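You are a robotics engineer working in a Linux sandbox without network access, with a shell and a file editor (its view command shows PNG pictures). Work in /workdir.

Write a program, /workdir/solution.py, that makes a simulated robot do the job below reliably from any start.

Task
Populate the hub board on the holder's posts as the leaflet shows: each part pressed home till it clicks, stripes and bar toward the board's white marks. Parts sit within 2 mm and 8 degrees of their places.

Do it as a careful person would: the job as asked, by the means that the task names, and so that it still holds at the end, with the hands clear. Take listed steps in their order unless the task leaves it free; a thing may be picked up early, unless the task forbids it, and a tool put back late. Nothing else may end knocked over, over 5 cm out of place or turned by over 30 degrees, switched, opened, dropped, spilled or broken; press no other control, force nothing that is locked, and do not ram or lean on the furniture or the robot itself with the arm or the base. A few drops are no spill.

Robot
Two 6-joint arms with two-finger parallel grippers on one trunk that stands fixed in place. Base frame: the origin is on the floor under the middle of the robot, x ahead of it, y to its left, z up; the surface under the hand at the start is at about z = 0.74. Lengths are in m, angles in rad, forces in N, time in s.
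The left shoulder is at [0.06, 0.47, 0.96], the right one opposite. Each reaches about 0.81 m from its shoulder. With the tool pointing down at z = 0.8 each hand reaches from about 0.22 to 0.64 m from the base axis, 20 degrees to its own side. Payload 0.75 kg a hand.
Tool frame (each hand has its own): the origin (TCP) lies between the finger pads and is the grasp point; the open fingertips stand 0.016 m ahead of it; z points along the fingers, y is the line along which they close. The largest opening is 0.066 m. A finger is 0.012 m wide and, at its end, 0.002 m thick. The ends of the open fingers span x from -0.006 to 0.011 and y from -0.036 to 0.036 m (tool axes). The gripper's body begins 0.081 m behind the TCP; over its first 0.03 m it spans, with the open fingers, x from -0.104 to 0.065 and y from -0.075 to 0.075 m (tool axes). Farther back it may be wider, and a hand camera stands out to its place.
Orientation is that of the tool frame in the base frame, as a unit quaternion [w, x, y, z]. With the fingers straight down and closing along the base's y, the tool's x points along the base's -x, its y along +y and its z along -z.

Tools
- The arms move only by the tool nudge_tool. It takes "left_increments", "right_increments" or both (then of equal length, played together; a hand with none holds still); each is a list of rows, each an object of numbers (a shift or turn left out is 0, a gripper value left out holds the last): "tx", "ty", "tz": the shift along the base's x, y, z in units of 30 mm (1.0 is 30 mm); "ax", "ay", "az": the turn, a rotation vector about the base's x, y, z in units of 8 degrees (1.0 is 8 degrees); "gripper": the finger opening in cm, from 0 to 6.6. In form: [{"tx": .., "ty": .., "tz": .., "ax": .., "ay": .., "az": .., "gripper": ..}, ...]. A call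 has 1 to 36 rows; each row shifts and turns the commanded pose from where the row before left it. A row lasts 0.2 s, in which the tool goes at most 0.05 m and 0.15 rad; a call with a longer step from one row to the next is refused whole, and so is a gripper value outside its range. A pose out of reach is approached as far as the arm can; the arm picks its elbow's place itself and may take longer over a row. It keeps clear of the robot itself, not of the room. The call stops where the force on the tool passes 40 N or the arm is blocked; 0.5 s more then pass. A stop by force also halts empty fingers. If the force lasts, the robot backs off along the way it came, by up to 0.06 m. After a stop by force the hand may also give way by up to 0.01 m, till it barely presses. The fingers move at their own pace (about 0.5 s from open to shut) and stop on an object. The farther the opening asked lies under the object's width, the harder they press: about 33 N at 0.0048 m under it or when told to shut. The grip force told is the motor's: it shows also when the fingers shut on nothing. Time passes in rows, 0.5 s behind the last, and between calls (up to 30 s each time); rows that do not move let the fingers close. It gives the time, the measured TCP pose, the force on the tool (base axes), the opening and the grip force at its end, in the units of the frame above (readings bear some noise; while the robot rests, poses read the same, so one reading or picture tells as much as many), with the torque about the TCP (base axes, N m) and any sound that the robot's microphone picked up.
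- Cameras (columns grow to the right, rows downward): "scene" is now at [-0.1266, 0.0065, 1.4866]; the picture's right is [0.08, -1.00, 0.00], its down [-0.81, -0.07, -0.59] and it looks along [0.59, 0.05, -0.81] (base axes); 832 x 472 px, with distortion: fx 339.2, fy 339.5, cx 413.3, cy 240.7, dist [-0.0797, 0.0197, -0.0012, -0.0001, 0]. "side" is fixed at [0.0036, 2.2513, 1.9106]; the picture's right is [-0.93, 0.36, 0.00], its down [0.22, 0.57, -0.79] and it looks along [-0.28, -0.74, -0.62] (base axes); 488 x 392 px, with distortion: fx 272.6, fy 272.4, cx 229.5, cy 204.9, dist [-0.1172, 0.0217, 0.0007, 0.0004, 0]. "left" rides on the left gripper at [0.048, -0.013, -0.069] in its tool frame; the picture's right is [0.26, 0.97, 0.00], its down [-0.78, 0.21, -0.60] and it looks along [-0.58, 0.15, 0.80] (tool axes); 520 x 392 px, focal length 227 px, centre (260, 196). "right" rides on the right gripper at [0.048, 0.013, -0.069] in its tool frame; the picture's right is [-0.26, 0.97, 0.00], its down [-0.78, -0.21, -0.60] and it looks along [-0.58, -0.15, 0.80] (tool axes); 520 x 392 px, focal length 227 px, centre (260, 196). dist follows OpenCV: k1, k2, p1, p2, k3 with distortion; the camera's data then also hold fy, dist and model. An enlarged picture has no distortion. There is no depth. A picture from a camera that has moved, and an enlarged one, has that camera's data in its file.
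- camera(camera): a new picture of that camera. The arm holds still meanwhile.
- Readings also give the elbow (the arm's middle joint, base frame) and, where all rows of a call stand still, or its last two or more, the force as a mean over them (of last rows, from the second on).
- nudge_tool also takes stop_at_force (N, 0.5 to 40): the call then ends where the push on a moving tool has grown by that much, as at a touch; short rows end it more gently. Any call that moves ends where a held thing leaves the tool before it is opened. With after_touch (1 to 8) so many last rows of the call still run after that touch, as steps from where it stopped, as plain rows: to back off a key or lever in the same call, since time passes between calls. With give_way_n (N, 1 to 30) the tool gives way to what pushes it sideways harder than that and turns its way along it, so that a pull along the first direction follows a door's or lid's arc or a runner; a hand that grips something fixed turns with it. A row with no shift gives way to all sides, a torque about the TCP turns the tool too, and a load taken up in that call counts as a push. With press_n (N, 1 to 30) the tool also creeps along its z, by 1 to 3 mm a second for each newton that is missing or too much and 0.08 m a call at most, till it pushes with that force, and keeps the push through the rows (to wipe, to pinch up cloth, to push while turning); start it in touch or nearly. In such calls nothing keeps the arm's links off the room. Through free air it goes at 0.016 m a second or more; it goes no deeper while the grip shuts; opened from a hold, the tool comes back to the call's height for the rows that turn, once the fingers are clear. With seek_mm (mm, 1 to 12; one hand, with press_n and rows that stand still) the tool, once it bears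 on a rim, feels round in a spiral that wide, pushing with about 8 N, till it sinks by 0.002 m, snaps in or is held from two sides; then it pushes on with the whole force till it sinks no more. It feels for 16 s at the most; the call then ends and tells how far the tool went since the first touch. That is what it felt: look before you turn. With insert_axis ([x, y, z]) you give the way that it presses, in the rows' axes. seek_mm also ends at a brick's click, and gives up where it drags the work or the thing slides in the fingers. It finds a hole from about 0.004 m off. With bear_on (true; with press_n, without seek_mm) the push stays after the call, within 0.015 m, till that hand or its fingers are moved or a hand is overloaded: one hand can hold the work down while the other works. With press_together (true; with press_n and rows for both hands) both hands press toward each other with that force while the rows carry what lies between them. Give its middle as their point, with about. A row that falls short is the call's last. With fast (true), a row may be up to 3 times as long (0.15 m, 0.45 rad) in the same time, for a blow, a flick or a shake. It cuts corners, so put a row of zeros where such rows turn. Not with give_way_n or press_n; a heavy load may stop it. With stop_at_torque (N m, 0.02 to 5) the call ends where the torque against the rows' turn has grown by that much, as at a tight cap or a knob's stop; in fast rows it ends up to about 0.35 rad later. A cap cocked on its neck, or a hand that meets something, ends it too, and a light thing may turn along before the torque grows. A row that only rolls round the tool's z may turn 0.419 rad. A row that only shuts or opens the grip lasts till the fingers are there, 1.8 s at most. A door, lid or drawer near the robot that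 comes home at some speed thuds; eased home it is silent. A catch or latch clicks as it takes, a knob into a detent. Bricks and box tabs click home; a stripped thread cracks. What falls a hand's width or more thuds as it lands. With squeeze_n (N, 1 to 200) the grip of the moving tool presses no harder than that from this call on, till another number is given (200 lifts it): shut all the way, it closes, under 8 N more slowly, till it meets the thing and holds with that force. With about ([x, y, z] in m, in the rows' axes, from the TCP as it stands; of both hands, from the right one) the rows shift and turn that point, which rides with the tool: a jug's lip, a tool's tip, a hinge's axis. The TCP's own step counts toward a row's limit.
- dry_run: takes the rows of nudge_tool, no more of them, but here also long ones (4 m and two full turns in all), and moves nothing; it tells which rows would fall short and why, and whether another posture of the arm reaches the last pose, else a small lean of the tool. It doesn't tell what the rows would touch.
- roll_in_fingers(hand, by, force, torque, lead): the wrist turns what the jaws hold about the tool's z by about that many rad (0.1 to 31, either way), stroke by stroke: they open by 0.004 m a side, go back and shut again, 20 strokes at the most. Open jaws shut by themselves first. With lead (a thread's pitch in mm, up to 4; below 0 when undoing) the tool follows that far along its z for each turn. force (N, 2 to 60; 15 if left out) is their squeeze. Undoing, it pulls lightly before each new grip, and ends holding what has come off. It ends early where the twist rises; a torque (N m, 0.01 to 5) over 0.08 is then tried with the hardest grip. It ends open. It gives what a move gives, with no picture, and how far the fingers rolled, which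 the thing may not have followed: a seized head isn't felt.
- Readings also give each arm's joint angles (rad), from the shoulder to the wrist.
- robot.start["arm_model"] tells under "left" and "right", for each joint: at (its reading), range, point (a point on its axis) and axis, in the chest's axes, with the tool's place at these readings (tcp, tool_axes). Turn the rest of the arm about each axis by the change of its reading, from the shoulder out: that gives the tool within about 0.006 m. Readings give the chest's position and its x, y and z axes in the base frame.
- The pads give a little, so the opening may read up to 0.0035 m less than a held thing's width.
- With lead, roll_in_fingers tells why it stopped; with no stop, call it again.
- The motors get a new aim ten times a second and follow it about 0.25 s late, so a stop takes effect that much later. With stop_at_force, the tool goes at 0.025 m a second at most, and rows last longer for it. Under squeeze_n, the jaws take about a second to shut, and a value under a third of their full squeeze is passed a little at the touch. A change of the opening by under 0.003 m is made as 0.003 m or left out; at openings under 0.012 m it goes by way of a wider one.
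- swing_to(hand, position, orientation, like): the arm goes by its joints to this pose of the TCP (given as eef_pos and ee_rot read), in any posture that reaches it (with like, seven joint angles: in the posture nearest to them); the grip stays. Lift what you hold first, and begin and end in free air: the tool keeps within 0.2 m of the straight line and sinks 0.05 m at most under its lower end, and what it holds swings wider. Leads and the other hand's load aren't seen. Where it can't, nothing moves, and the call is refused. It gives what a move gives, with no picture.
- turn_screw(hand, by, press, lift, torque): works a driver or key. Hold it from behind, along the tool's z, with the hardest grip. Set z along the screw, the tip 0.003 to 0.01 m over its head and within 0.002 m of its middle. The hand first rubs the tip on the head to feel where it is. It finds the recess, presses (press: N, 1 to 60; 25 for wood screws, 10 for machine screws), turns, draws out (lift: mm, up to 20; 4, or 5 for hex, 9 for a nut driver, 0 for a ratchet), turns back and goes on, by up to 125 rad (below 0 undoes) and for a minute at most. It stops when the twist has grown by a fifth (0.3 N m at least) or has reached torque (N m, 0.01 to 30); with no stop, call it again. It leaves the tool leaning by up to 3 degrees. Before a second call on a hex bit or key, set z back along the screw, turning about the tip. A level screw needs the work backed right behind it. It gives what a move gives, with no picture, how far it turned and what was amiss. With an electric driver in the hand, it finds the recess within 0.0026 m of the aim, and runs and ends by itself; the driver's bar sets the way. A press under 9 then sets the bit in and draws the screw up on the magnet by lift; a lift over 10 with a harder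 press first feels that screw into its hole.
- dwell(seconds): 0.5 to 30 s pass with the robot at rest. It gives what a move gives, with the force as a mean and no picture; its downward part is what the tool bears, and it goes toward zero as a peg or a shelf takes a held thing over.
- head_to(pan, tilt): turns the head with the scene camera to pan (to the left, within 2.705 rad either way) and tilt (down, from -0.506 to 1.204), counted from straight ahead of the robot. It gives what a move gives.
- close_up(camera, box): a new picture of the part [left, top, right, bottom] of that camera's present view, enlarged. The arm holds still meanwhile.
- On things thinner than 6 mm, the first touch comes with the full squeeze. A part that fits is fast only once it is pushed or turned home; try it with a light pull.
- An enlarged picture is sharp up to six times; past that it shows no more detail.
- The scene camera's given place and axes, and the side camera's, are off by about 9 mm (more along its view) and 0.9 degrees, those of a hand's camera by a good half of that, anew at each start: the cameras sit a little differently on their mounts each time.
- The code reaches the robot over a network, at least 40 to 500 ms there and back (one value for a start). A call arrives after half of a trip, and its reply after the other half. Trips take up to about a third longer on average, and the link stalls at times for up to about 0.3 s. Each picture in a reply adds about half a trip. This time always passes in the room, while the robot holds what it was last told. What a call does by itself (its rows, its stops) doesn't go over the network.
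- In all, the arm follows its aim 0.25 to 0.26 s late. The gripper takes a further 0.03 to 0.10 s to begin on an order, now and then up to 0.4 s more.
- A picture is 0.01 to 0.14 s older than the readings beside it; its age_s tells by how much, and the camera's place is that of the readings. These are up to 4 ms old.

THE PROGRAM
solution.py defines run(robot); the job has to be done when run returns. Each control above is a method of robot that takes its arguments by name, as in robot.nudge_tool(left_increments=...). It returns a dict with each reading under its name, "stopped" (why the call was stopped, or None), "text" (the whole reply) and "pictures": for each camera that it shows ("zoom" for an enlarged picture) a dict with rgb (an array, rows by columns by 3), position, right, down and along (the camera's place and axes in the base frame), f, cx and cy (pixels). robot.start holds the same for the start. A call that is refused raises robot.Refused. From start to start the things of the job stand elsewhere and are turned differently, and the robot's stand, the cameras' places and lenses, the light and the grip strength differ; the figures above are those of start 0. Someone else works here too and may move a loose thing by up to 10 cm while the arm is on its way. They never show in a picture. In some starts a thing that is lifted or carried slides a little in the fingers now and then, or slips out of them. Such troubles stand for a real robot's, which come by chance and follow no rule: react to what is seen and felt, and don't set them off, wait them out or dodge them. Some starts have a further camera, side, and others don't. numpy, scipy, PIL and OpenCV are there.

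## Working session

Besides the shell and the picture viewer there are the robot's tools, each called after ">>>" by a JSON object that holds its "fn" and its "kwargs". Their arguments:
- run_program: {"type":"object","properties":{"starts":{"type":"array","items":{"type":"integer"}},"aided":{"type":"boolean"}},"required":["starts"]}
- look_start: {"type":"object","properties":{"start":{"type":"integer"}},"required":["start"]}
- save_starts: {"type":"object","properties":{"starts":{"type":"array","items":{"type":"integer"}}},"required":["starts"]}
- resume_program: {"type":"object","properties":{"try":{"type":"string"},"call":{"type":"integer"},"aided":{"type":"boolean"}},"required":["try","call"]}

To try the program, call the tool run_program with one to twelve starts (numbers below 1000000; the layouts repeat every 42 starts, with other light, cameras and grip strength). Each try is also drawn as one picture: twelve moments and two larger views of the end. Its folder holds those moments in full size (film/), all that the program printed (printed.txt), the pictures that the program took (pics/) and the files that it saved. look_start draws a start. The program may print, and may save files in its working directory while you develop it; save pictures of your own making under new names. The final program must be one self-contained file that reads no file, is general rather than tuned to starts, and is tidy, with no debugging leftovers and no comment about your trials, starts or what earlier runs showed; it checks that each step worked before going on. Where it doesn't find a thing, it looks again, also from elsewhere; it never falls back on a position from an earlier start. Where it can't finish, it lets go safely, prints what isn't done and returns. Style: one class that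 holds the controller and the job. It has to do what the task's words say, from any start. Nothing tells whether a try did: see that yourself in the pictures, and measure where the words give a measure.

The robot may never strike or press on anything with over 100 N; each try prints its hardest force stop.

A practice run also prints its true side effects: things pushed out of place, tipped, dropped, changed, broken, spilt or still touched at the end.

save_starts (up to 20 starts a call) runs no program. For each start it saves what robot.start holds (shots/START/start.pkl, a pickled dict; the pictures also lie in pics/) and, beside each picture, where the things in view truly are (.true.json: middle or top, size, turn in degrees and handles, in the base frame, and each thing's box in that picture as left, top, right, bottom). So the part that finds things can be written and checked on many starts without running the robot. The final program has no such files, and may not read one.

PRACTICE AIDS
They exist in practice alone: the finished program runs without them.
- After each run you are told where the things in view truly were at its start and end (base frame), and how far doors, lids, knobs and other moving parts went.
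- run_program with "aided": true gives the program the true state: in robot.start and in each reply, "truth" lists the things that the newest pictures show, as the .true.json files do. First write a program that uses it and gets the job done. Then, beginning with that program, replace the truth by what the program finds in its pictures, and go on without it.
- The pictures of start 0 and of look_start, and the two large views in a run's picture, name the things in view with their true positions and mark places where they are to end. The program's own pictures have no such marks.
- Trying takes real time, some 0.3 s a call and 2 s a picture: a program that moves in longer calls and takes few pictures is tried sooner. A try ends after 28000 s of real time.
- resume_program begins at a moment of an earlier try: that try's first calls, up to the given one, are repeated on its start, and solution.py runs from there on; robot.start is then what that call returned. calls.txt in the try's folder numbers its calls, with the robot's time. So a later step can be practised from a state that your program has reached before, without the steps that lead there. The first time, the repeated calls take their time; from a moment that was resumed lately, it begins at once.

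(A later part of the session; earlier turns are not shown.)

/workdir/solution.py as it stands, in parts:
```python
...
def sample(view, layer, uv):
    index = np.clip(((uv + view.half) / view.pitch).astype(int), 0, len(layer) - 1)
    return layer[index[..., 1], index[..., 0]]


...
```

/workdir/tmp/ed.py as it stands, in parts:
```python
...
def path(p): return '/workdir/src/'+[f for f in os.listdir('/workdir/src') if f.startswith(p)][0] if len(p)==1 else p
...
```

View /workdir/tmp/end0.png

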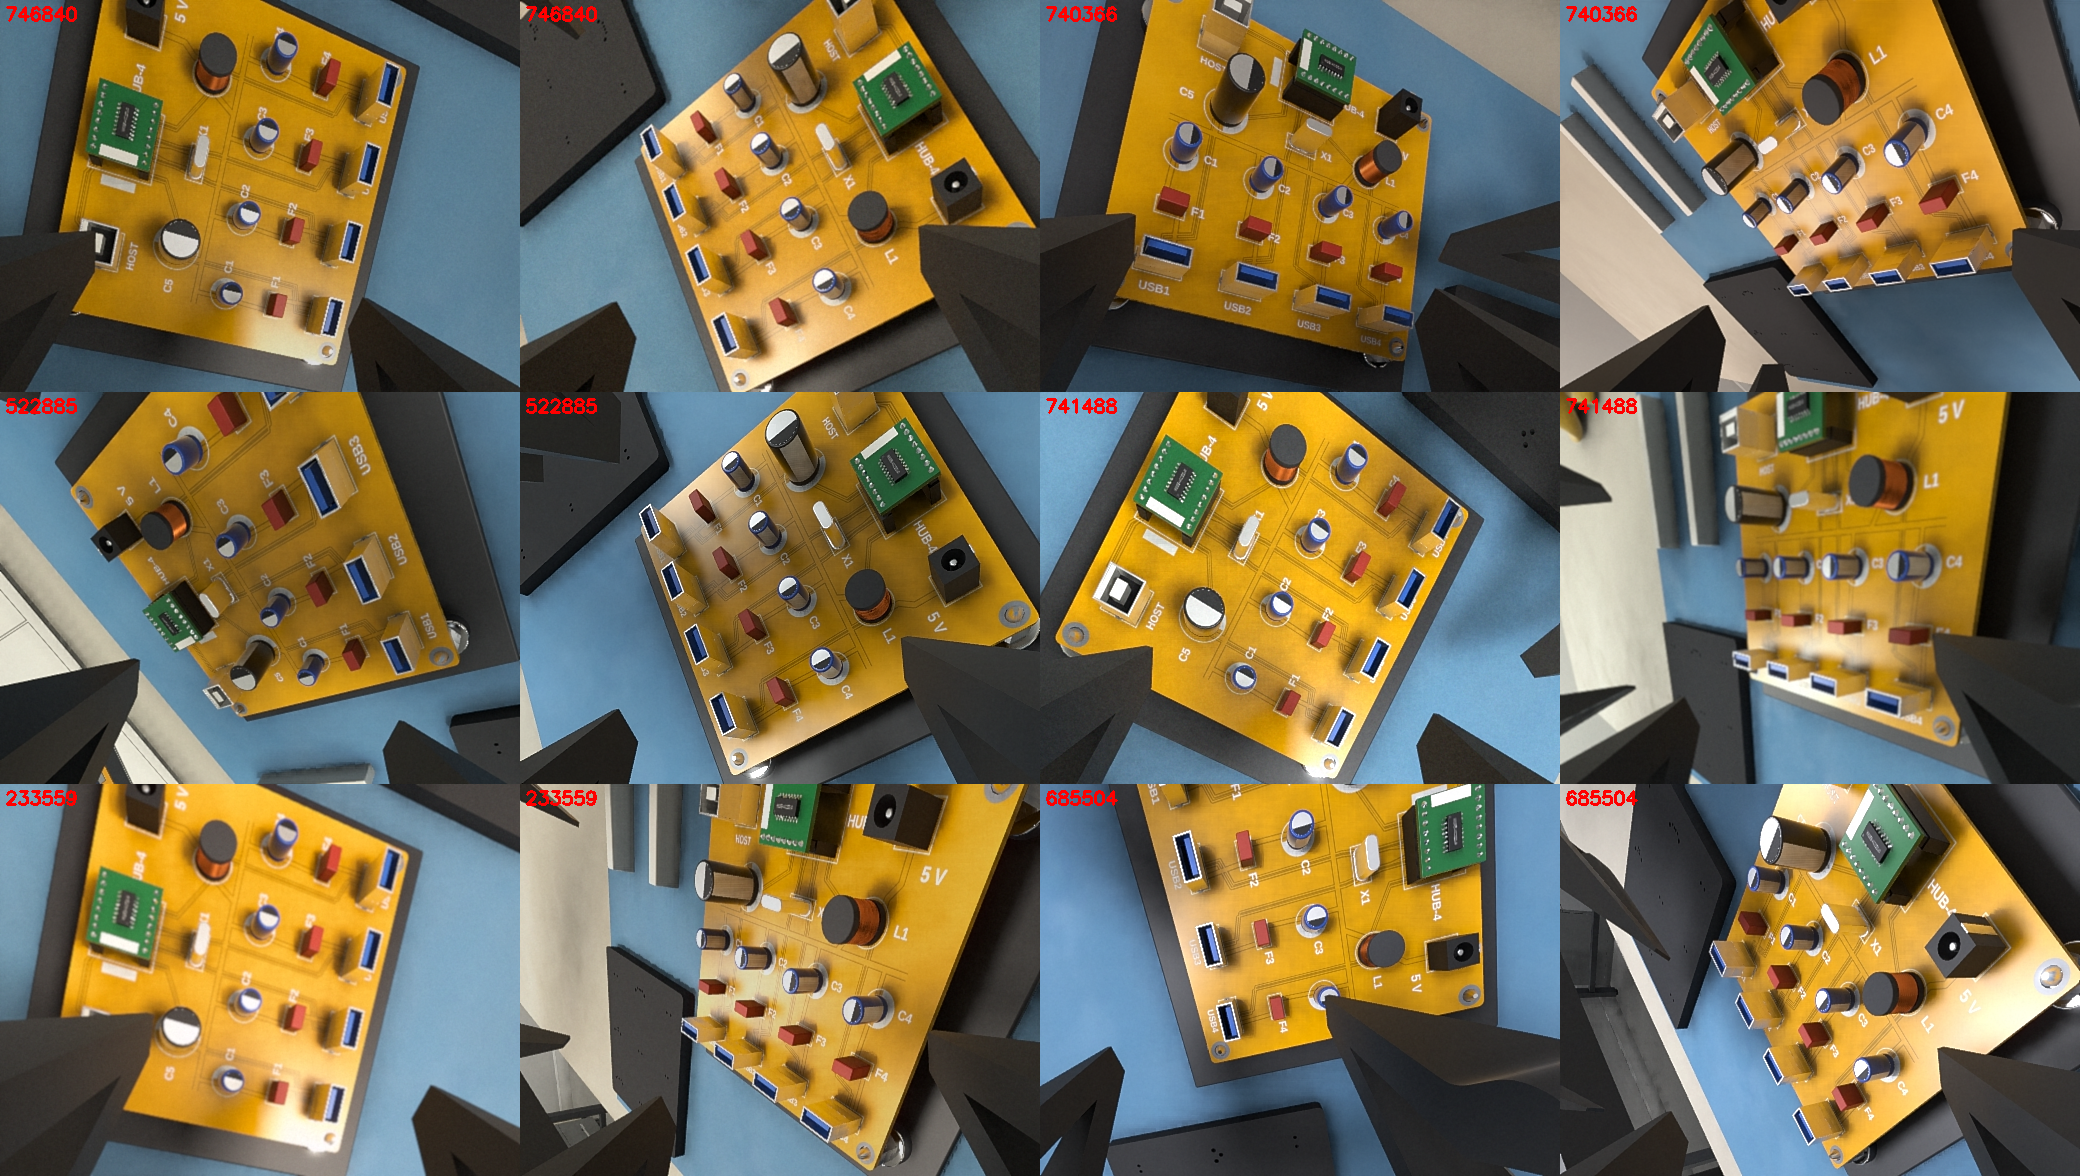

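View /workdir/tmp/end1.png

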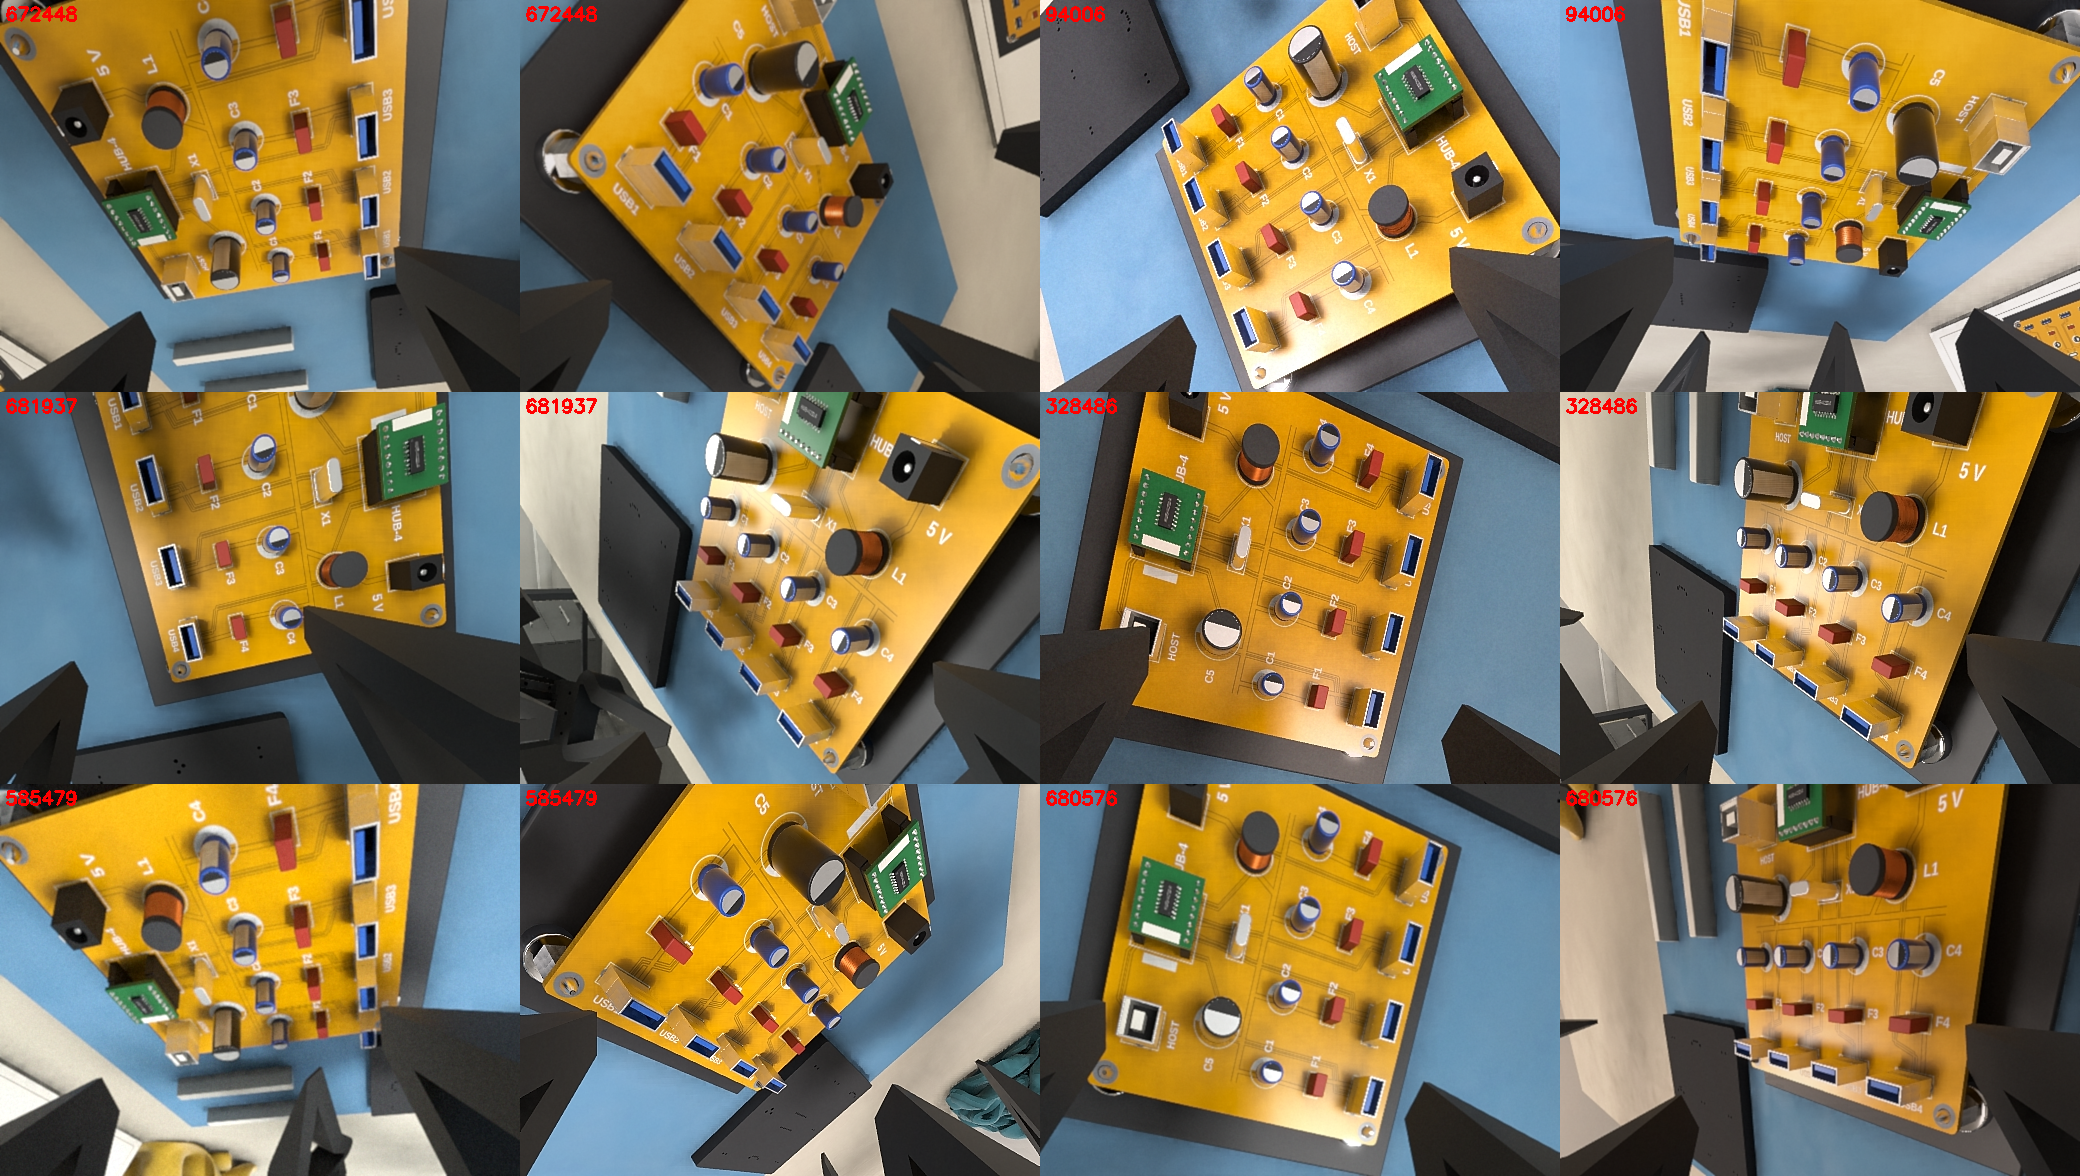

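```bash
cd /workdir; ls runs/054_start672448; awk '{$1="";$2="";$3="";print}' runs/054_start672448/calls.txt | sort | uniq -c; python - <<'EOF'
import glob,random
done=[int(d.split('start')[1]) for d in glob.glob('runs/05[14]_*')]
used={int(d.split('start')[1]) for d in glob.glob('runs/*_start*')}
left=sorted(set(range(42))-{s%42 for s in done})
print(len(left),left)
r=random.Random(7); pick=r.sample(left,12)
out=[42*r.randrange(1000,23000)+l for l in pick]
print(out,[s%42 for s in out],any(s in used for s in out))
EOF
cmp solution.py tmp/solution_054.py && echo same
```

```text
calls.txt
film
film.png
pics
printed.txt
solution.py
      1    camera
    405    close_up
      1    head_to
   1065    nudge_tool
18 [0, 1, 2, 3, 7, 9, 11, 12, 15, 18, 23, 24, 26, 29, 30, 33, 36, 40]
[160295, 638785, 617510, 138178, 373212, 166825, 800367, 626253, 123321, 820205, 212355, 349254] [23, 7, 26, 40, 0, 1, 15, 33, 9, 29, 3, 24] False
same
```

>>> {"fn": "run_program", "kwargs": {"starts": [160295,638785,617510,138178,373212,166825,800367,626253,123321,820205,212355,349254], "aided": false}}

```text
start 160295: the program ran to its end; ended at 3563 s after 1623 calls; force stops 0; side effects: none; picture: runs/055_start160295/film.png
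truly, at the start (base frame, m): large hub board middle [0.516, 0.245, 0.769], turned -90.0 degrees; upright usb socket middle [0.368, 0.154, 0.753], turned 90.0 degrees; small capacitor middle [0.258, 0.235, 0.744], turned 132.0 degrees; box fuse middle [0.344, 0.141, 0.752], turned 16.0 degrees; square usb socket middle [0.441, 0.214, 0.755], turned -160.0 degrees; box fuse middle [0.337, -0.021, 0.752], turned 168.0 degrees; large capacitor middle [0.257, 0.266, 0.746], turned -107.0 degrees; upright usb socket middle [0.352, 0.055, 0.753], turned -93.0 degrees; tall crystal middle [0.493, -0.007, 0.752], turned 165.0 degrees; small capacitor middle [0.296, -0.015, 0.754], turned 63.0 degrees; upright usb socket middle [0.358, -0.055, 0.763], turned -90.0 degrees; box fuse middle [0.353, -0.153, 0.742], turned 37.0 degrees; power jack middle [0.468, -0.003, 0.755], turned -11.0 degrees; chip module middle [0.55, -0.052, 0.756], turned -59.0 degrees; small capacitor middle [0.51, -0.11, 0.754], turned 97.0 degrees; box fuse middle [0.317, 0.026, 0.752], turned -40.0 degrees
truly, at the end (base frame, m): large hub board middle [0.47, 0.095, 0.772], turned -89.0 degrees; upright usb socket middle [0.428, 0.109, 0.774], turned -89.0 degrees; small capacitor middle [0.466, 0.109, 0.773], turned -90.0 degrees; box fuse middle [0.447, 0.081, 0.772], turned 90.0 degrees; square usb socket middle [0.511, 0.132, 0.775], turned -90.0 degrees; box fuse middle [0.447, 0.137, 0.772], turned -91.0 degrees; small capacitor middle [0.466, 0.137, 0.773], turned -91.0 degrees; large capacitor middle [0.487, 0.125, 0.777], turned -91.0 degrees; upright usb socket middle [0.428, 0.137, 0.774], turned -90.0 degrees; tall crystal middle [0.486, 0.095, 0.774], turned 89.0 degrees; small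 capacitor middle [0.467, 0.053, 0.773], turned -89.0 degrees; upright usb socket middle [0.429, 0.053, 0.774], turned -89.0 degrees; box fuse middle [0.448, 0.053, 0.772], turned 90.0 degrees; power jack middle [0.512, 0.058, 0.774], turned -89.0 degrees; chip module middle [0.51, 0.095, 0.778], turned -89.0 degrees; small capacitor middle [0.466, 0.081, 0.773], turned -89.0 degrees

start 638785: the program ran to its end; ended at 2903 s after 1320 calls; force stops 0; side effects: none; picture: runs/055_start638785/film.png
truly, at the start (base frame, m): large hub board middle [0.516, 0.045, 0.769], turned -90.0 degrees; upright usb socket middle [0.281, 0.069, 0.751], turned -3.0 degrees; small capacitor middle [0.34, -0.108, 0.754], turned -57.0 degrees; box fuse middle [0.412, 0.122, 0.744], turned 38.0 degrees; square usb socket middle [0.274, 0.046, 0.746], turned -96.0 degrees; box fuse middle [0.299, -0.115, 0.752], turned 26.0 degrees; small capacitor middle [0.324, -0.143, 0.754], turned 14.0 degrees; large capacitor middle [0.586, -0.115, 0.756], turned 6.0 degrees; upright usb socket middle [0.44, 0.09, 0.753], turned -77.0 degrees; tall crystal middle [0.604, -0.036, 0.742], turned -9.0 degrees; small capacitor middle [0.359, -0.147, 0.754], turned -61.0 degrees; upright usb socket middle [0.487, -0.252, 0.753], turned -70.0 degrees; power jack middle [0.568, -0.07, 0.755], turned 105.0 degrees; chip module middle [0.325, -0.23, 0.756], turned -34.0 degrees; small capacitor middle [0.321, -0.381, 0.744], turned -4.0 degrees; box fuse middle [0.332, -0.066, 0.752], turned -117.0 degrees
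truly, at the end (base frame, m): large hub board middle [0.469, -0.105, 0.772], turned -90.0 degrees; upright usb socket middle [0.427, -0.063, 0.774], turned -89.0 degrees; small capacitor middle [0.465, -0.119, 0.773], turned -91.0 degrees; square usb socket middle [0.51, -0.068, 0.775], turned -91.0 degrees; box fuse middle [0.446, -0.119, 0.772], turned -91.0 degrees; small capacitor middle [0.465, -0.063, 0.773], turned -90.0 degrees; large capacitor middle [0.486, -0.075, 0.777], turned -90.0 degrees; upright usb socket middle [0.427, -0.091, 0.774], turned -90.0 degrees; tall crystal middle [0.485, -0.105, 0.774], turned 91.0 degrees; small capacitor middle [0.465, -0.091, 0.773], turned -91.0 degrees; upright usb socket middle [0.427, -0.119, 0.774], turned -90.0 degrees; power jack middle [0.51, -0.142, 0.774], turned -90.0 degrees; chip module middle [0.509, -0.105, 0.778], turned -90.0 degrees; box fuse middle [0.446, -0.091, 0.772], turned -90.0 degrees; choke coil middle [0.486, -0.135, 0.774], turned -87.0 degrees; upright usb socket middle [0.427, -0.147, 0.774], turned -90.0 degrees

start 617510: the program ran to its end; ended at 2712 s after 1255 calls; force stops 1, the hardest at 40 N; side effects: none; picture: runs/055_start617510/film.png
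truly, at the start (base frame, m): large hub board middle [0.516, 0.145, 0.769], turned -90.0 degrees; upright usb socket middle [0.371, 0.034, 0.753], turned 1.0 degrees; small capacitor middle [0.318, -0.116, 0.754], turned 61.0 degrees; box fuse middle [0.371, 0.103, 0.761], turned 152.0 degrees; square usb socket middle [0.297, 0.128, 0.755], turned 76.0 degrees; box fuse middle [0.28, -0.001, 0.742], turned -12.0 degrees; small capacitor middle [0.374, -0.049, 0.754], turned 58.0 degrees; large capacitor middle [0.304, 0.03, 0.756], turned 54.0 degrees; upright usb socket middle [0.61, 0.119, 0.743], turned 104.0 degrees; tall crystal middle [0.269, 0.074, 0.742], turned -174.0 degrees; small capacitor middle [0.277, -0.132, 0.744], turned -179.0 degrees; upright usb socket middle [0.48, -0.184, 0.753], turned -156.0 degrees; power jack middle [0.331, 0.021, 0.755], turned 95.0 degrees; chip module middle [0.476, -0.136, 0.756], turned 124.0 degrees; small capacitor middle [0.344, -0.241, 0.744], turned 158.0 degrees; box fuse middle [0.384, 0.064, 0.752], turned -113.0 degrees
truly, at the end (base frame, m): large hub board middle [0.47, -0.007, 0.772], turned -90.0 degrees; upright usb socket middle [0.428, -0.021, 0.774], turned -90.0 degrees; small capacitor middle [0.466, 0.007, 0.773], turned -91.0 degrees; box fuse middle [0.447, 0.007, 0.772], turned -90.0 degrees; square usb socket middle [0.511, 0.03, 0.775], turned -91.0 degrees; small capacitor middle [0.466, -0.021, 0.773], turned -89.0 degrees; large capacitor middle [0.487, 0.023, 0.777], turned -89.0 degrees; upright usb socket middle [0.428, -0.049, 0.774], turned -90.0 degrees; tall crystal middle [0.486, -0.007, 0.774], turned -89.0 degrees; upright usb socket middle [0.428, 0.035, 0.774], turned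 -89.0 degrees; power jack middle [0.511, -0.044, 0.774], turned -90.0 degrees; chip module middle [0.51, -0.007, 0.778], turned -90.0 degrees; small capacitor middle [0.466, 0.035, 0.773], turned -89.0 degrees; box fuse middle [0.447, -0.021, 0.772], turned -90.0 degrees; choke coil middle [0.487, -0.037, 0.774], turned 91.0 degrees; upright usb socket middle [0.428, 0.007, 0.774], turned -90.0 degrees

start 138178: the program ran to its end; ended at 3273 s after 1529 calls; force stops 0; side effects: none; picture: runs/055_start138178/film.png
truly, at the start (base frame, m): large hub board middle [0.516, 0.245, 0.769], turned -90.0 degrees; upright usb socket middle [0.326, 0.285, 0.763], turned -90.0 degrees; small capacitor middle [0.438, 0.217, 0.754], turned -20.0 degrees; box fuse middle [0.336, 0.032, 0.752], turned 122.0 degrees; square usb socket middle [0.377, 0.031, 0.755], turned 76.0 degrees; small capacitor middle [0.317, 0.329, 0.744], turned -161.0 degrees; large capacitor middle [0.297, 0.213, 0.756], turned 65.0 degrees; upright usb socket middle [0.348, 0.124, 0.753], turned -156.0 degrees; tall crystal middle [0.381, 0.122, 0.752], turned -31.0 degrees; small capacitor middle [0.433, 0.295, 0.757], turned 5.0 degrees; upright usb socket middle [0.533, -0.027, 0.753], turned 156.0 degrees; box fuse middle [0.314, -0.172, 0.742], turned -118.0 degrees; power jack middle [0.373, 0.091, 0.755], turned -46.0 degrees; chip module middle [0.324, -0.066, 0.756], turned 77.0 degrees; box fuse middle [0.285, 0.037, 0.744], turned -94.0 degrees; choke coil middle [0.479, -0.036, 0.756], turned -3.0 degrees
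truly, at the end (base frame, m): large hub board middle [0.469, 0.095, 0.772], turned -89.0 degrees; upright usb socket middle [0.427, 0.053, 0.774], turned -90.0 degrees; small capacitor middle [0.464, 0.137, 0.773], turned -91.0 degrees; square usb socket middle [0.509, 0.132, 0.775], turned -89.0 degrees; small capacitor middle [0.465, 0.109, 0.773], turned -90.0 degrees; large capacitor middle [0.486, 0.125, 0.777], turned -90.0 degrees; upright usb socket middle [0.426, 0.137, 0.774], turned -89.0 degrees; tall crystal middle [0.485, 0.095, 0.774], turned 90.0 degrees; small capacitor middle [0.465, 0.081, 0.773], turned -90.0 degrees; upright usb socket middle [0.427, 0.109, 0.774], turned -90.0 degrees; power jack middle [0.51, 0.058, 0.774], turned -89.0 degrees; chip module middle [0.509, 0.095, 0.778], turned -89.0 degrees; small capacitor middle [0.465, 0.053, 0.773], turned -90.0 degrees; choke coil middle [0.486, 0.065, 0.774], turned -89.0 degrees; upright usb socket middle [0.427, 0.081, 0.774], turned -90.0 degrees; hub kit board middle [0.441, 0.095, 0.752], turned -90.0 degrees

start 373212: the program ran to its end; ended at 2535 s after 1258 calls; force stops 0; side effects: none; picture: runs/055_start373212/film.png
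truly, at the start (base frame, m): large hub board middle [0.516, 0.145, 0.769], turned -90.0 degrees; upright usb socket middle [0.322, 0.211, 0.753], turned -118.0 degrees; small capacitor middle [0.329, -0.122, 0.754], turned 101.0 degrees; square usb socket middle [0.297, 0.115, 0.755], turned -147.0 degrees; box fuse middle [0.344, 0.031, 0.752], turned -138.0 degrees; small capacitor middle [0.536, -0.104, 0.754], turned -45.0 degrees; large capacitor middle [0.326, -0.052, 0.756], turned 38.0 degrees; upright usb socket middle [0.32, -0.006, 0.753], turned 173.0 degrees; tall crystal middle [0.322, -0.084, 0.752], turned -12.0 degrees; small capacitor middle [0.308, 0.068, 0.754], turned 59.0 degrees; upright usb socket middle [0.477, -0.134, 0.753], turned -34.0 degrees; box fuse middle [0.444, -0.233, 0.744], turned -1.0 degrees; power jack middle [0.358, 0.077, 0.755], turned 143.0 degrees; chip module middle [0.259, -0.167, 0.746], turned 103.0 degrees; small capacitor middle [0.52, -0.248, 0.744], turned -148.0 degrees; box fuse middle [0.441, 0.141, 0.752], turned -164.0 degrees
truly, at the end (base frame, m): large hub board middle [0.467, -0.007, 0.772], turned -91.0 degrees; upright usb socket middle [0.424, -0.048, 0.774], turned -90.0 degrees; small capacitor middle [0.463, 0.007, 0.773], turned -90.0 degrees; square usb socket middle [0.509, 0.029, 0.775], turned -91.0 degrees; box fuse middle [0.444, -0.021, 0.772], turned 89.0 degrees; small capacitor middle [0.462, -0.049, 0.773], turned -91.0 degrees; large capacitor middle [0.485, 0.022, 0.777], turned -91.0 degrees; upright usb socket middle [0.426, 0.036, 0.774], turned -91.0 degrees; small capacitor middle [0.463, -0.021, 0.773], turned -91.0 degrees; upright usb socket middle [0.425, -0.02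, 0.774], turned -91.0 degrees; box fuse middle [0.444, 0.007, 0.772], turned -91.0 degrees; power jack middle [0.507, -0.045, 0.774], turned -91.0 degrees; chip module middle [0.507, -0.008, 0.778], turned -91.0 degrees; small capacitor middle [0.464, 0.035, 0.773], turned -90.0 degrees; box fuse middle [0.445, 0.035, 0.772], turned -91.0 degrees; choke coil middle [0.483, -0.038, 0.774], turned 86.0 degrees

start 166825: the program ran to its end; ended at 3409 s after 1356 calls; force stops 0; side effects: none; picture: runs/055_start166825/film.png
truly, at the start (base frame, m): large hub board middle [0.516, 0.245, 0.769], turned -90.0 degrees; upright usb socket middle [0.3, 0.31, 0.753], turned 61.0 degrees; small capacitor middle [0.349, 0.115, 0.754], turned 14.0 degrees; box fuse middle [0.378, 0.114, 0.752], turned 112.0 degrees; square usb socket middle [0.302, 0.086, 0.755], turned -22.0 degrees; box fuse middle [0.374, 0.088, 0.752], turned 73.0 degrees; small capacitor middle [0.404, 0.011, 0.754], turned 35.0 degrees; large capacitor middle [0.294, 0.008, 0.756], turned 144.0 degrees; upright usb socket middle [0.355, 0.04, 0.753], turned 81.0 degrees; tall crystal middle [0.305, 0.127, 0.752], turned 95.0 degrees; small capacitor middle [0.272, 0.262, 0.744], turned -120.0 degrees; upright usb socket middle [0.321, -0.067, 0.753], turned 74.0 degrees; power jack middle [0.567, 0.034, 0.755], turned -79.0 degrees; chip module middle [0.544, -0.083, 0.756], turned -106.0 degrees; small capacitor middle [0.462, -0.132, 0.748], turned -109.0 degrees; box fuse middle [0.382, 0.049, 0.752], turned 60.0 degrees
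truly, at the end (base frame, m): large hub board middle [0.468, 0.096, 0.772], turned -90.0 degrees; upright usb socket middle [0.426, 0.138, 0.774], turned -90.0 degrees; small capacitor middle [0.464, 0.082, 0.773], turned -91.0 degrees; box fuse middle [0.445, 0.054, 0.772], turned -91.0 degrees; square usb socket middle [0.509, 0.133, 0.775], turned -90.0 degrees; box fuse middle [0.445, 0.082, 0.772], turned -91.0 degrees; small capacitor middle [0.464, 0.138, 0.773], turned -90.0 degrees; large capacitor middle [0.485, 0.126, 0.777], turned -90.0 degrees; upright usb socket middle [0.426, 0.11, 0.774], turned -90.0 degrees; tall crystal middle [0.484, 0.096, 0.774], turned -91.0 degrees; small capacitor middle [0.464, 0.11, 0.773], turned -90.0 degrees; upright usb socket middle [0.426, 0.054, 0.774], turned -90.0 degrees; box fuse middle [0.445, 0.138, 0.772], turned -89.0 degrees; power jack middle [0.509, 0.059, 0.774], turned -90.0 degrees; chip module middle [0.508, 0.096, 0.778], turned -89.0 degrees; small capacitor middle [0.464, 0.054, 0.773], turned -90.0 degrees

start 800367: the program ran to its end; ended at 3159 s after 1382 calls; force stops 0; side effects: none; picture: runs/055_start800367/film.png
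truly, at the start (base frame, m): large hub board middle [0.516, 0.195, 0.769], turned -90.0 degrees; upright usb socket middle [0.436, 0.155, 0.753], turned 9.0 degrees; small capacitor middle [0.277, -0.039, 0.744], turned -17.0 degrees; box fuse middle [0.355, 0.08, 0.752], turned -155.0 degrees; square usb socket middle [0.31, 0.012, 0.755], turned -69.0 degrees; box fuse middle [0.351, 0.115, 0.752], turned -47.0 degrees; small capacitor middle [0.384, 0.028, 0.754], turned 15.0 degrees; large capacitor middle [0.325, 0.106, 0.756], turned -26.0 degrees; upright usb socket middle [0.298, 0.168, 0.753], turned -165.0 degrees; tall crystal middle [0.348, -0.043, 0.756], turned 160.0 degrees; small capacitor middle [0.414, 0.217, 0.762], turned -90.0 degrees; upright usb socket middle [0.333, -0.093, 0.753], turned 11.0 degrees; power jack middle [0.321, -0.068, 0.755], turned -9.0 degrees; chip module middle [0.52, -0.137, 0.756], turned -137.0 degrees; small capacitor middle [0.308, -0.202, 0.744], turned 70.0 degrees; box fuse middle [0.312, 0.062, 0.752], turned 101.0 degrees
truly, at the end (base frame, m): large hub board middle [0.471, 0.044, 0.772], turned -90.0 degrees; upright usb socket middle [0.429, 0.086, 0.774], turned -89.0 degrees; box fuse middle [0.448, 0.002, 0.772], turned 89.0 degrees; square usb socket middle [0.512, 0.08, 0.775], turned -90.0 degrees; box fuse middle [0.448, 0.058, 0.772], turned 90.0 degrees; small capacitor middle [0.467, 0.058, 0.773], turned -90.0 degrees; large capacitor middle [0.488, 0.073, 0.777], turned -91.0 degrees; upright usb socket middle [0.429, 0.03, 0.774], turned -91.0 degrees; tall crystal middle [0.487, 0.043, 0.774], turned -91.0 degrees; small capacitor middle [0.467, 0.03, 0.773], turned -90.0 degrees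; upright usb socket middle [0.429, 0.058, 0.774], turned -90.0 degrees; box fuse middle [0.448, 0.03, 0.772], turned 89.0 degrees; power jack middle [0.512, 0.006, 0.774], turned -90.0 degrees; chip module middle [0.511, 0.043, 0.778], turned -90.0 degrees; box fuse middle [0.448, 0.086, 0.772], turned 89.0 degrees; choke coil middle [0.488, 0.013, 0.774], turned -94.0 degrees

start 626253: the program ran to its end; ended at 3197 s after 1412 calls; force stops 0; side effects: none; picture: runs/055_start626253/film.png
truly, at the start (base frame, m): large hub board middle [0.566, 0.195, 0.769], turned -90.0 degrees; upright usb socket middle [0.352, 0.261, 0.753], turned -67.0 degrees; box fuse middle [0.423, 0.041, 0.752], turned 146.0 degrees; square usb socket middle [0.399, 0.001, 0.755], turned -85.0 degrees; box fuse middle [0.484, 0.182, 0.752], turned -23.0 degrees; small capacitor middle [0.372, -0.059, 0.754], turned -10.0 degrees; large capacitor middle [0.357, 0.004, 0.756], turned 47.0 degrees; upright usb socket middle [0.398, 0.121, 0.753], turned 160.0 degrees; small capacitor middle [0.355, 0.174, 0.754], turned -47.0 degrees; upright usb socket middle [0.366, -0.115, 0.753], turned 133.0 degrees; box fuse middle [0.439, -0.213, 0.742], turned 140.0 degrees; power jack middle [0.667, 0.076, 0.745], turned -146.0 degrees; chip module middle [0.451, -0.105, 0.758], turned -90.0 degrees; small capacitor middle [0.514, -0.166, 0.754], turned -117.0 degrees; box fuse middle [0.325, 0.062, 0.744], turned -2.0 degrees; choke coil middle [0.577, -0.097, 0.756], turned 28.0 degrees
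truly, at the end (base frame, m): large hub board middle [0.522, 0.045, 0.772], turned -90.0 degrees; upright usb socket middle [0.48, 0.087, 0.774], turned -89.0 degrees; small capacitor middle [0.518, 0.087, 0.773], turned -89.0 degrees; box fuse middle [0.499, 0.059, 0.772], turned -89.0 degrees; square usb socket middle [0.563, 0.082, 0.775], turned -90.0 degrees; box fuse middle [0.499, 0.087, 0.772], turned -90.0 degrees; small capacitor middle [0.518, 0.003, 0.773], turned -90.0 degrees; large capacitor middle [0.539, 0.075, 0.777], turned -91.0 degrees; upright usb socket middle [0.48, 0.059, 0.774], turned -90.0 degrees; tall crystal middle [0.538, 0.045, 0.774], turned 90.0 degrees; small capacitor middle [0.518, 0.059, 0.773], turned -91.0 degrees; upright usb socket middle [0.48, 0.031, 0.774], turned -90.0 degrees; box fuse middle [0.499, 0.031, 0.772], turned 90.0 degrees; power jack middle [0.563, 0.008, 0.774], turned -90.0 degrees; chip module middle [0.562, 0.045, 0.778], turned -90.0 degrees; small capacitor middle [0.518, 0.031, 0.773], turned -89.0 degrees

start 123321: the program ran to its end; ended at 2883 s after 1319 calls; force stops 0; side effects: none; picture: runs/055_start123321/film.png
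truly, at the start (base frame, m): large hub board middle [0.516, 0.145, 0.769], turned -90.0 degrees; upright usb socket middle [0.601, 0.047, 0.751], turned -17.0 degrees; small capacitor middle [0.441, 0.175, 0.754], turned 14.0 degrees; box fuse middle [0.3, -0.022, 0.752], turned -16.0 degrees; square usb socket middle [0.316, 0.03, 0.755], turned -123.0 degrees; box fuse middle [0.285, -0.118, 0.742], turned -17.0 degrees; small capacitor middle [0.33, 0.078, 0.754], turned 96.0 degrees; large capacitor middle [0.332, -0.09, 0.756], turned 26.0 degrees; upright usb socket middle [0.61, 0.163, 0.743], turned 29.0 degrees; tall crystal middle [0.276, 0.043, 0.742], turned -165.0 degrees; small capacitor middle [0.473, -0.099, 0.754], turned 25.0 degrees; upright usb socket middle [0.487, -0.166, 0.753], turned 21.0 degrees; box fuse middle [0.476, -0.235, 0.742], turned 62.0 degrees; power jack middle [0.328, 0.057, 0.755], turned -70.0 degrees; chip module middle [0.533, -0.135, 0.756], turned 103.0 degrees; small capacitor middle [0.456, -0.261, 0.744], turned 141.0 degrees
truly, at the end (base frame, m): large hub board middle [0.47, -0.007, 0.772], turned -90.0 degrees; upright usb socket middle [0.428, -0.049, 0.774], turned -90.0 degrees; small capacitor middle [0.466, -0.021, 0.773], turned -89.0 degrees; box fuse middle [0.447, 0.007, 0.772], turned -90.0 degrees; square usb socket middle [0.511, 0.03, 0.775], turned -91.0 degrees; box fuse middle [0.447, -0.049, 0.772], turned 89.0 degrees; small capacitor middle [0.466, -0.049, 0.773], turned -89.0 degrees; large capacitor middle [0.487, 0.023, 0.777], turned -90.0 degrees; upright usb socket middle [0.428, 0.035, 0.774], turned -90.0 degrees; tall crystal middle [0.486, -0.007, 0.774], turned 90.0 degrees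; small capacitor middle [0.466, 0.035, 0.773], turned -91.0 degrees; upright usb socket middle [0.428, -0.021, 0.774], turned -90.0 degrees; power jack middle [0.511, -0.044, 0.774], turned -90.0 degrees; chip module middle [0.51, -0.007, 0.778], turned -90.0 degrees; box fuse middle [0.447, -0.021, 0.772], turned -90.0 degrees; choke coil middle [0.487, -0.037, 0.774], turned 85.0 degrees

start 820205: the program ran to its end; ended at 3473 s after 1529 calls; force stops 0; side effects: none; picture: runs/055_start820205/film.png
truly, at the start (base frame, m): large hub board middle [0.516, 0.245, 0.769], turned -90.0 degrees; upright usb socket middle [0.34, 0.009, 0.753], turned 87.0 degrees; small capacitor middle [0.441, 0.231, 0.754], turned 90.0 degrees; box fuse middle [0.355, 0.033, 0.752], turned -167.0 degrees; square usb socket middle [0.566, 0.161, 0.755], turned -68.0 degrees; box fuse middle [0.315, 0.048, 0.752], turned 152.0 degrees; large capacitor middle [0.33, 0.145, 0.756], turned -33.0 degrees; upright usb socket middle [0.282, -0.013, 0.743], turned -176.0 degrees; tall crystal middle [0.368, 0.122, 0.752], turned -160.0 degrees; small capacitor middle [0.335, 0.118, 0.754], turned -30.0 degrees; upright usb socket middle [0.493, -0.044, 0.753], turned -170.0 degrees; box fuse middle [0.459, -0.156, 0.742], turned 58.0 degrees; power jack middle [0.496, -0.018, 0.755], turned -50.0 degrees; chip module middle [0.329, -0.078, 0.756], turned 27.0 degrees; small capacitor middle [0.33, -0.119, 0.754], turned 174.0 degrees; choke coil middle [0.327, -0.044, 0.756], turned 86.0 degrees
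truly, at the end (base frame, m): large hub board middle [0.471, 0.095, 0.772], turned -90.0 degrees; upright usb socket middle [0.429, 0.08, 0.774], turned -90.0 degrees; small capacitor middle [0.467, 0.109, 0.773], turned -90.0 degrees; box fuse middle [0.448, 0.109, 0.772], turned 90.0 degrees; square usb socket middle [0.512, 0.132, 0.775], turned -90.0 degrees; box fuse middle [0.448, 0.137, 0.772], turned -90.0 degrees; small capacitor middle [0.467, 0.137, 0.773], turned -90.0 degrees; large capacitor middle [0.488, 0.125, 0.777], turned -91.0 degrees; upright usb socket middle [0.429, 0.136, 0.774], turned -90.0 degrees; tall crystal middle [0.487, 0.095, 0.774], turned 91.0 degrees; small capacitor middle [0.467, 0.081, 0.773], turned -90.0 degrees; upright usb socket middle [0.429, 0.108, 0.774], turned -89.0 degrees; box fuse middle [0.448, 0.053, 0.772], turned -90.0 degrees; power jack middle [0.512, 0.058, 0.774], turned -90.0 degrees; chip module middle [0.511, 0.095, 0.778], turned -88.0 degrees; small capacitor middle [0.467, 0.053, 0.773], turned -90.0 degrees

start 212355: the program ran to its end; ended at 3694 s after 1659 calls; force stops 0; side effects: none; picture: runs/055_start212355/film.png
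truly, at the start (base frame, m): large hub board middle [0.516, 0.245, 0.769], turned -90.0 degrees; upright usb socket middle [0.599, 0.303, 0.747], turned -67.0 degrees; small capacitor middle [0.307, 0.002, 0.754], turned 36.0 degrees; box fuse middle [0.347, 0.343, 0.742], turned 130.0 degrees; square usb socket middle [0.563, 0.164, 0.755], turned -129.0 degrees; small capacitor middle [0.474, -0.02, 0.754], turned 47.0 degrees; large capacitor middle [0.259, 0.205, 0.746], turned -3.0 degrees; upright usb socket middle [0.442, 0.19, 0.753], turned 94.0 degrees; tall crystal middle [0.303, 0.309, 0.752], turned 68.0 degrees; small capacitor middle [0.367, 0.141, 0.754], turned 70.0 degrees; upright usb socket middle [0.329, -0.053, 0.753], turned -161.0 degrees; box fuse middle [0.411, -0.183, 0.742], turned 178.0 degrees; power jack middle [0.325, 0.137, 0.755], turned -167.0 degrees; chip module middle [0.483, -0.091, 0.756], turned 162.0 degrees; small capacitor middle [0.352, -0.156, 0.744], turned 145.0 degrees; box fuse middle [0.339, 0.01, 0.752], turned -64.0 degrees
truly, at the end (base frame, m): large hub board middle [0.471, 0.095, 0.772], turned -90.0 degrees; upright usb socket middle [0.429, 0.137, 0.774], turned -90.0 degrees; small capacitor middle [0.467, 0.053, 0.773], turned -90.0 degrees; box fuse middle [0.448, 0.081, 0.772], turned -91.0 degrees; square usb socket middle [0.512, 0.132, 0.775], turned -90.0 degrees; box fuse middle [0.448, 0.109, 0.772], turned -90.0 degrees; small capacitor middle [0.467, 0.137, 0.773], turned -91.0 degrees; large capacitor middle [0.488, 0.125, 0.777], turned -89.0 degrees; upright usb socket middle [0.429, 0.081, 0.774], turned -89.0 degrees; tall crystal middle [0.487, 0.095, 0.774], turned 89.0 degrees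; small capacitor middle [0.467, 0.109, 0.773], turned -90.0 degrees; upright usb socket middle [0.429, 0.109, 0.774], turned -90.0 degrees; power jack middle [0.512, 0.058, 0.774], turned -89.0 degrees; chip module middle [0.511, 0.095, 0.778], turned -90.0 degrees; small capacitor middle [0.467, 0.081, 0.773], turned -90.0 degrees; box fuse middle [0.448, 0.137, 0.772], turned -90.0 degrees

start 349254: the program ran to its end; ended at 3378 s after 1570 calls; force stops 0; side effects: none; picture: runs/055_start349254/film.png
truly, at the start (base frame, m): large hub board middle [0.566, 0.145, 0.769], turned -90.0 degrees; upright usb socket middle [0.352, 0.047, 0.753], turned 180.0 degrees; small capacitor middle [0.423, 0.065, 0.754], turned 26.0 degrees; square usb socket middle [0.387, -0.008, 0.755], turned -17.0 degrees; box fuse middle [0.332, -0.035, 0.742], turned -62.0 degrees; large capacitor middle [0.651, 0.192, 0.746], turned -70.0 degrees; upright usb socket middle [0.33, 0.009, 0.746], turned -43.0 degrees; small capacitor middle [0.355, -0.041, 0.754], turned -15.0 degrees; upright usb socket middle [0.61, -0.141, 0.753], turned 56.0 degrees; box fuse middle [0.38, -0.213, 0.752], turned 126.0 degrees; power jack middle [0.534, -0.103, 0.755], turned 11.0 degrees; chip module middle [0.375, -0.162, 0.756], turned -54.0 degrees; small capacitor middle [0.339, -0.253, 0.744], turned -156.0 degrees; box fuse middle [0.35, -0.093, 0.752], turned -159.0 degrees; choke coil middle [0.384, -0.124, 0.756], turned 9.0 degrees; upright usb socket middle [0.547, -0.266, 0.743], turned 144.0 degrees
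truly, at the end (base frame, m): large hub board middle [0.52, -0.003, 0.772], turned -90.0 degrees; upright usb socket middle [0.478, -0.017, 0.774], turned -90.0 degrees; small capacitor middle [0.516, 0.039, 0.773], turned -90.0 degrees; box fuse middle [0.497, -0.017, 0.772], turned -91.0 degrees; square usb socket middle [0.561, 0.034, 0.775], turned -90.0 degrees; box fuse middle [0.497, 0.039, 0.772], turned 90.0 degrees; small capacitor middle [0.516, -0.017, 0.773], turned -90.0 degrees; large capacitor middle [0.537, 0.027, 0.777], turned -90.0 degrees; upright usb socket middle [0.478, -0.045, 0.774], turned -90.0 degrees; tall crystal middle [0.536, -0.003, 0.774], turned -90.0 degrees; small capacitor middle [0.516, -0.045, 0.773], turned -91.0 degrees; upright usb socket middle [0.478, 0.039, 0.774], turned -91.0 degrees; box fuse middle [0.497, -0.045, 0.772], turned -90.0 degrees; power jack middle [0.561, -0.04, 0.774], turned -90.0 degrees; chip module middle [0.56, -0.003, 0.778], turned -90.0 degrees; small capacitor middle [0.516, 0.011, 0.773], turned -90.0 degrees
```

```bash
cd /workdir; cat runs/055_*/printed.txt | wc -c; python - <<'EOF'
import glob,cv2,numpy as np,os
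order=[160295, 638785, 617510, 138178, 373212, 166825, 800367, 626253, 123321, 820205, 212355, 349254]
rows=[]
for s in order:
    d=f'runs/055_start{s}'
    ps=sorted(glob.glob(d+'/pics/*_zoom.png'),key=lambda p:int(os.path.basename(p).split('_')[0]))
    num=[int(os.path.basename(p).split('_')[0]) for p in ps]
    k=len(ps)-1
    while num[k]-num[k-1]<=4: k-=1
    print(s,'inspection pictures',len(ps)-k)
    ims=[cv2.resize(cv2.imread(p),(520,392)) for p in (ps[k:k+2]*2)[:2]]
    for im in ims: cv2.putText(im,str(s),(5,20),0,.6,(0,0,255),2)
    rows.append(np.hstack(ims))
for i in range(2):
    r=rows[6*i:6*i+6]
    cv2.imwrite(f'tmp/end{i}.png',np.hstack([np.vstack(r[:3]),np.vstack(r[3:])]))
EOF
cmp solution.py tmp/solution_054.py && echo same; sed -n 1,32p solution.py; grep -c "^class " solution.py; grep -n "^class \|print(" solution.py; grep -n -i "trial\|debug\|start [0-9]\|todo" solution.py
```

```text
0
160295 inspection pictures 3
638785 inspection pictures 4
617510 inspection pictures 4
138178 inspection pictures 5
373212 inspection pictures 7
166825 inspection pictures 2
800367 inspection pictures 4
626253 inspection pictures 3
123321 inspection pictures 4
820205 inspection pictures 3
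212355 inspection pictures 2
349254 inspection pictures 5
same
"""Populate the hub board on the holder's posts, in the leaflet's order.

Each arm first calibrates itself on the hole patterns of the board and the foams. Parts are found
and measured by fitting edge models to enlarged pictures. A part is picked up as it lies, passed
from hand to hand until the hold suits its seat, felt into its holes while the free hand's camera
watches, and pressed till it snaps.

Lengths are in mm, angles in rad and forces in N. Poses are 4 x 4 matrices; most helpers take
stacks of them. A part's frame has its origin under its body, z up and x along its pins.
"""
from collections import Counter
from contextlib import suppress
from functools import lru_cache
from itertools import product
from types import SimpleNamespace as Record

import cv2
import numpy as np
from scipy import sparse
from scipy.ndimage import map_coordinates, median_filter
from scipy.optimize import least_squares
from scipy.spatial import ConvexHull, cKDTree
from scipy.spatial.distance import cdist
from scipy.spatial.transform import Rotation

# ---------------------------------------------------------------- poses

EX, EY, EZ = np.eye(3)
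ORIGIN = np.zeros(3)


def norm(v):
1
1009:def footprint(T, size):
1210:class HubAssembler:
1432:                raise_relief(ground, footprint(self.plates[name], size), self.plates[name][2, 3])
1438:            things += [(footprint(mat @ shift([0, foot + 100 + step, 0]), (520, 200)), 790 + 2.5 * step)
1440:            things += [(footprint(mat @ shift([*place, 0]), RISER_SIZE), BOARD_ON_RISERS - 1) for place in RISER_PLACES]
1443:            things += [(footprint(self.plates['holder'] @ shift(post), (5, 5)), BOARD_ON_POSTS + 4) for post in POSTS]
1444:            things += [(footprint(board @ shift([x, y, 0]), (2 * a, 2 * b)), board[2, 3] + top)
1575:        seen, expected = find_corners(picture, 'mat', MAT_SIZE, mat), footprint(mat, MAT_SIZE)
2141:        taken = (within(footprint(self.plates['holder'], HOLDER_SIZE)[:, :2], places[:, :2], 14)
2557:            print(f"Not done, as {trouble}: {', '.join(self.unfitted())}.")
2562:            print(f'The hands are not clear, as {trouble}.')
```

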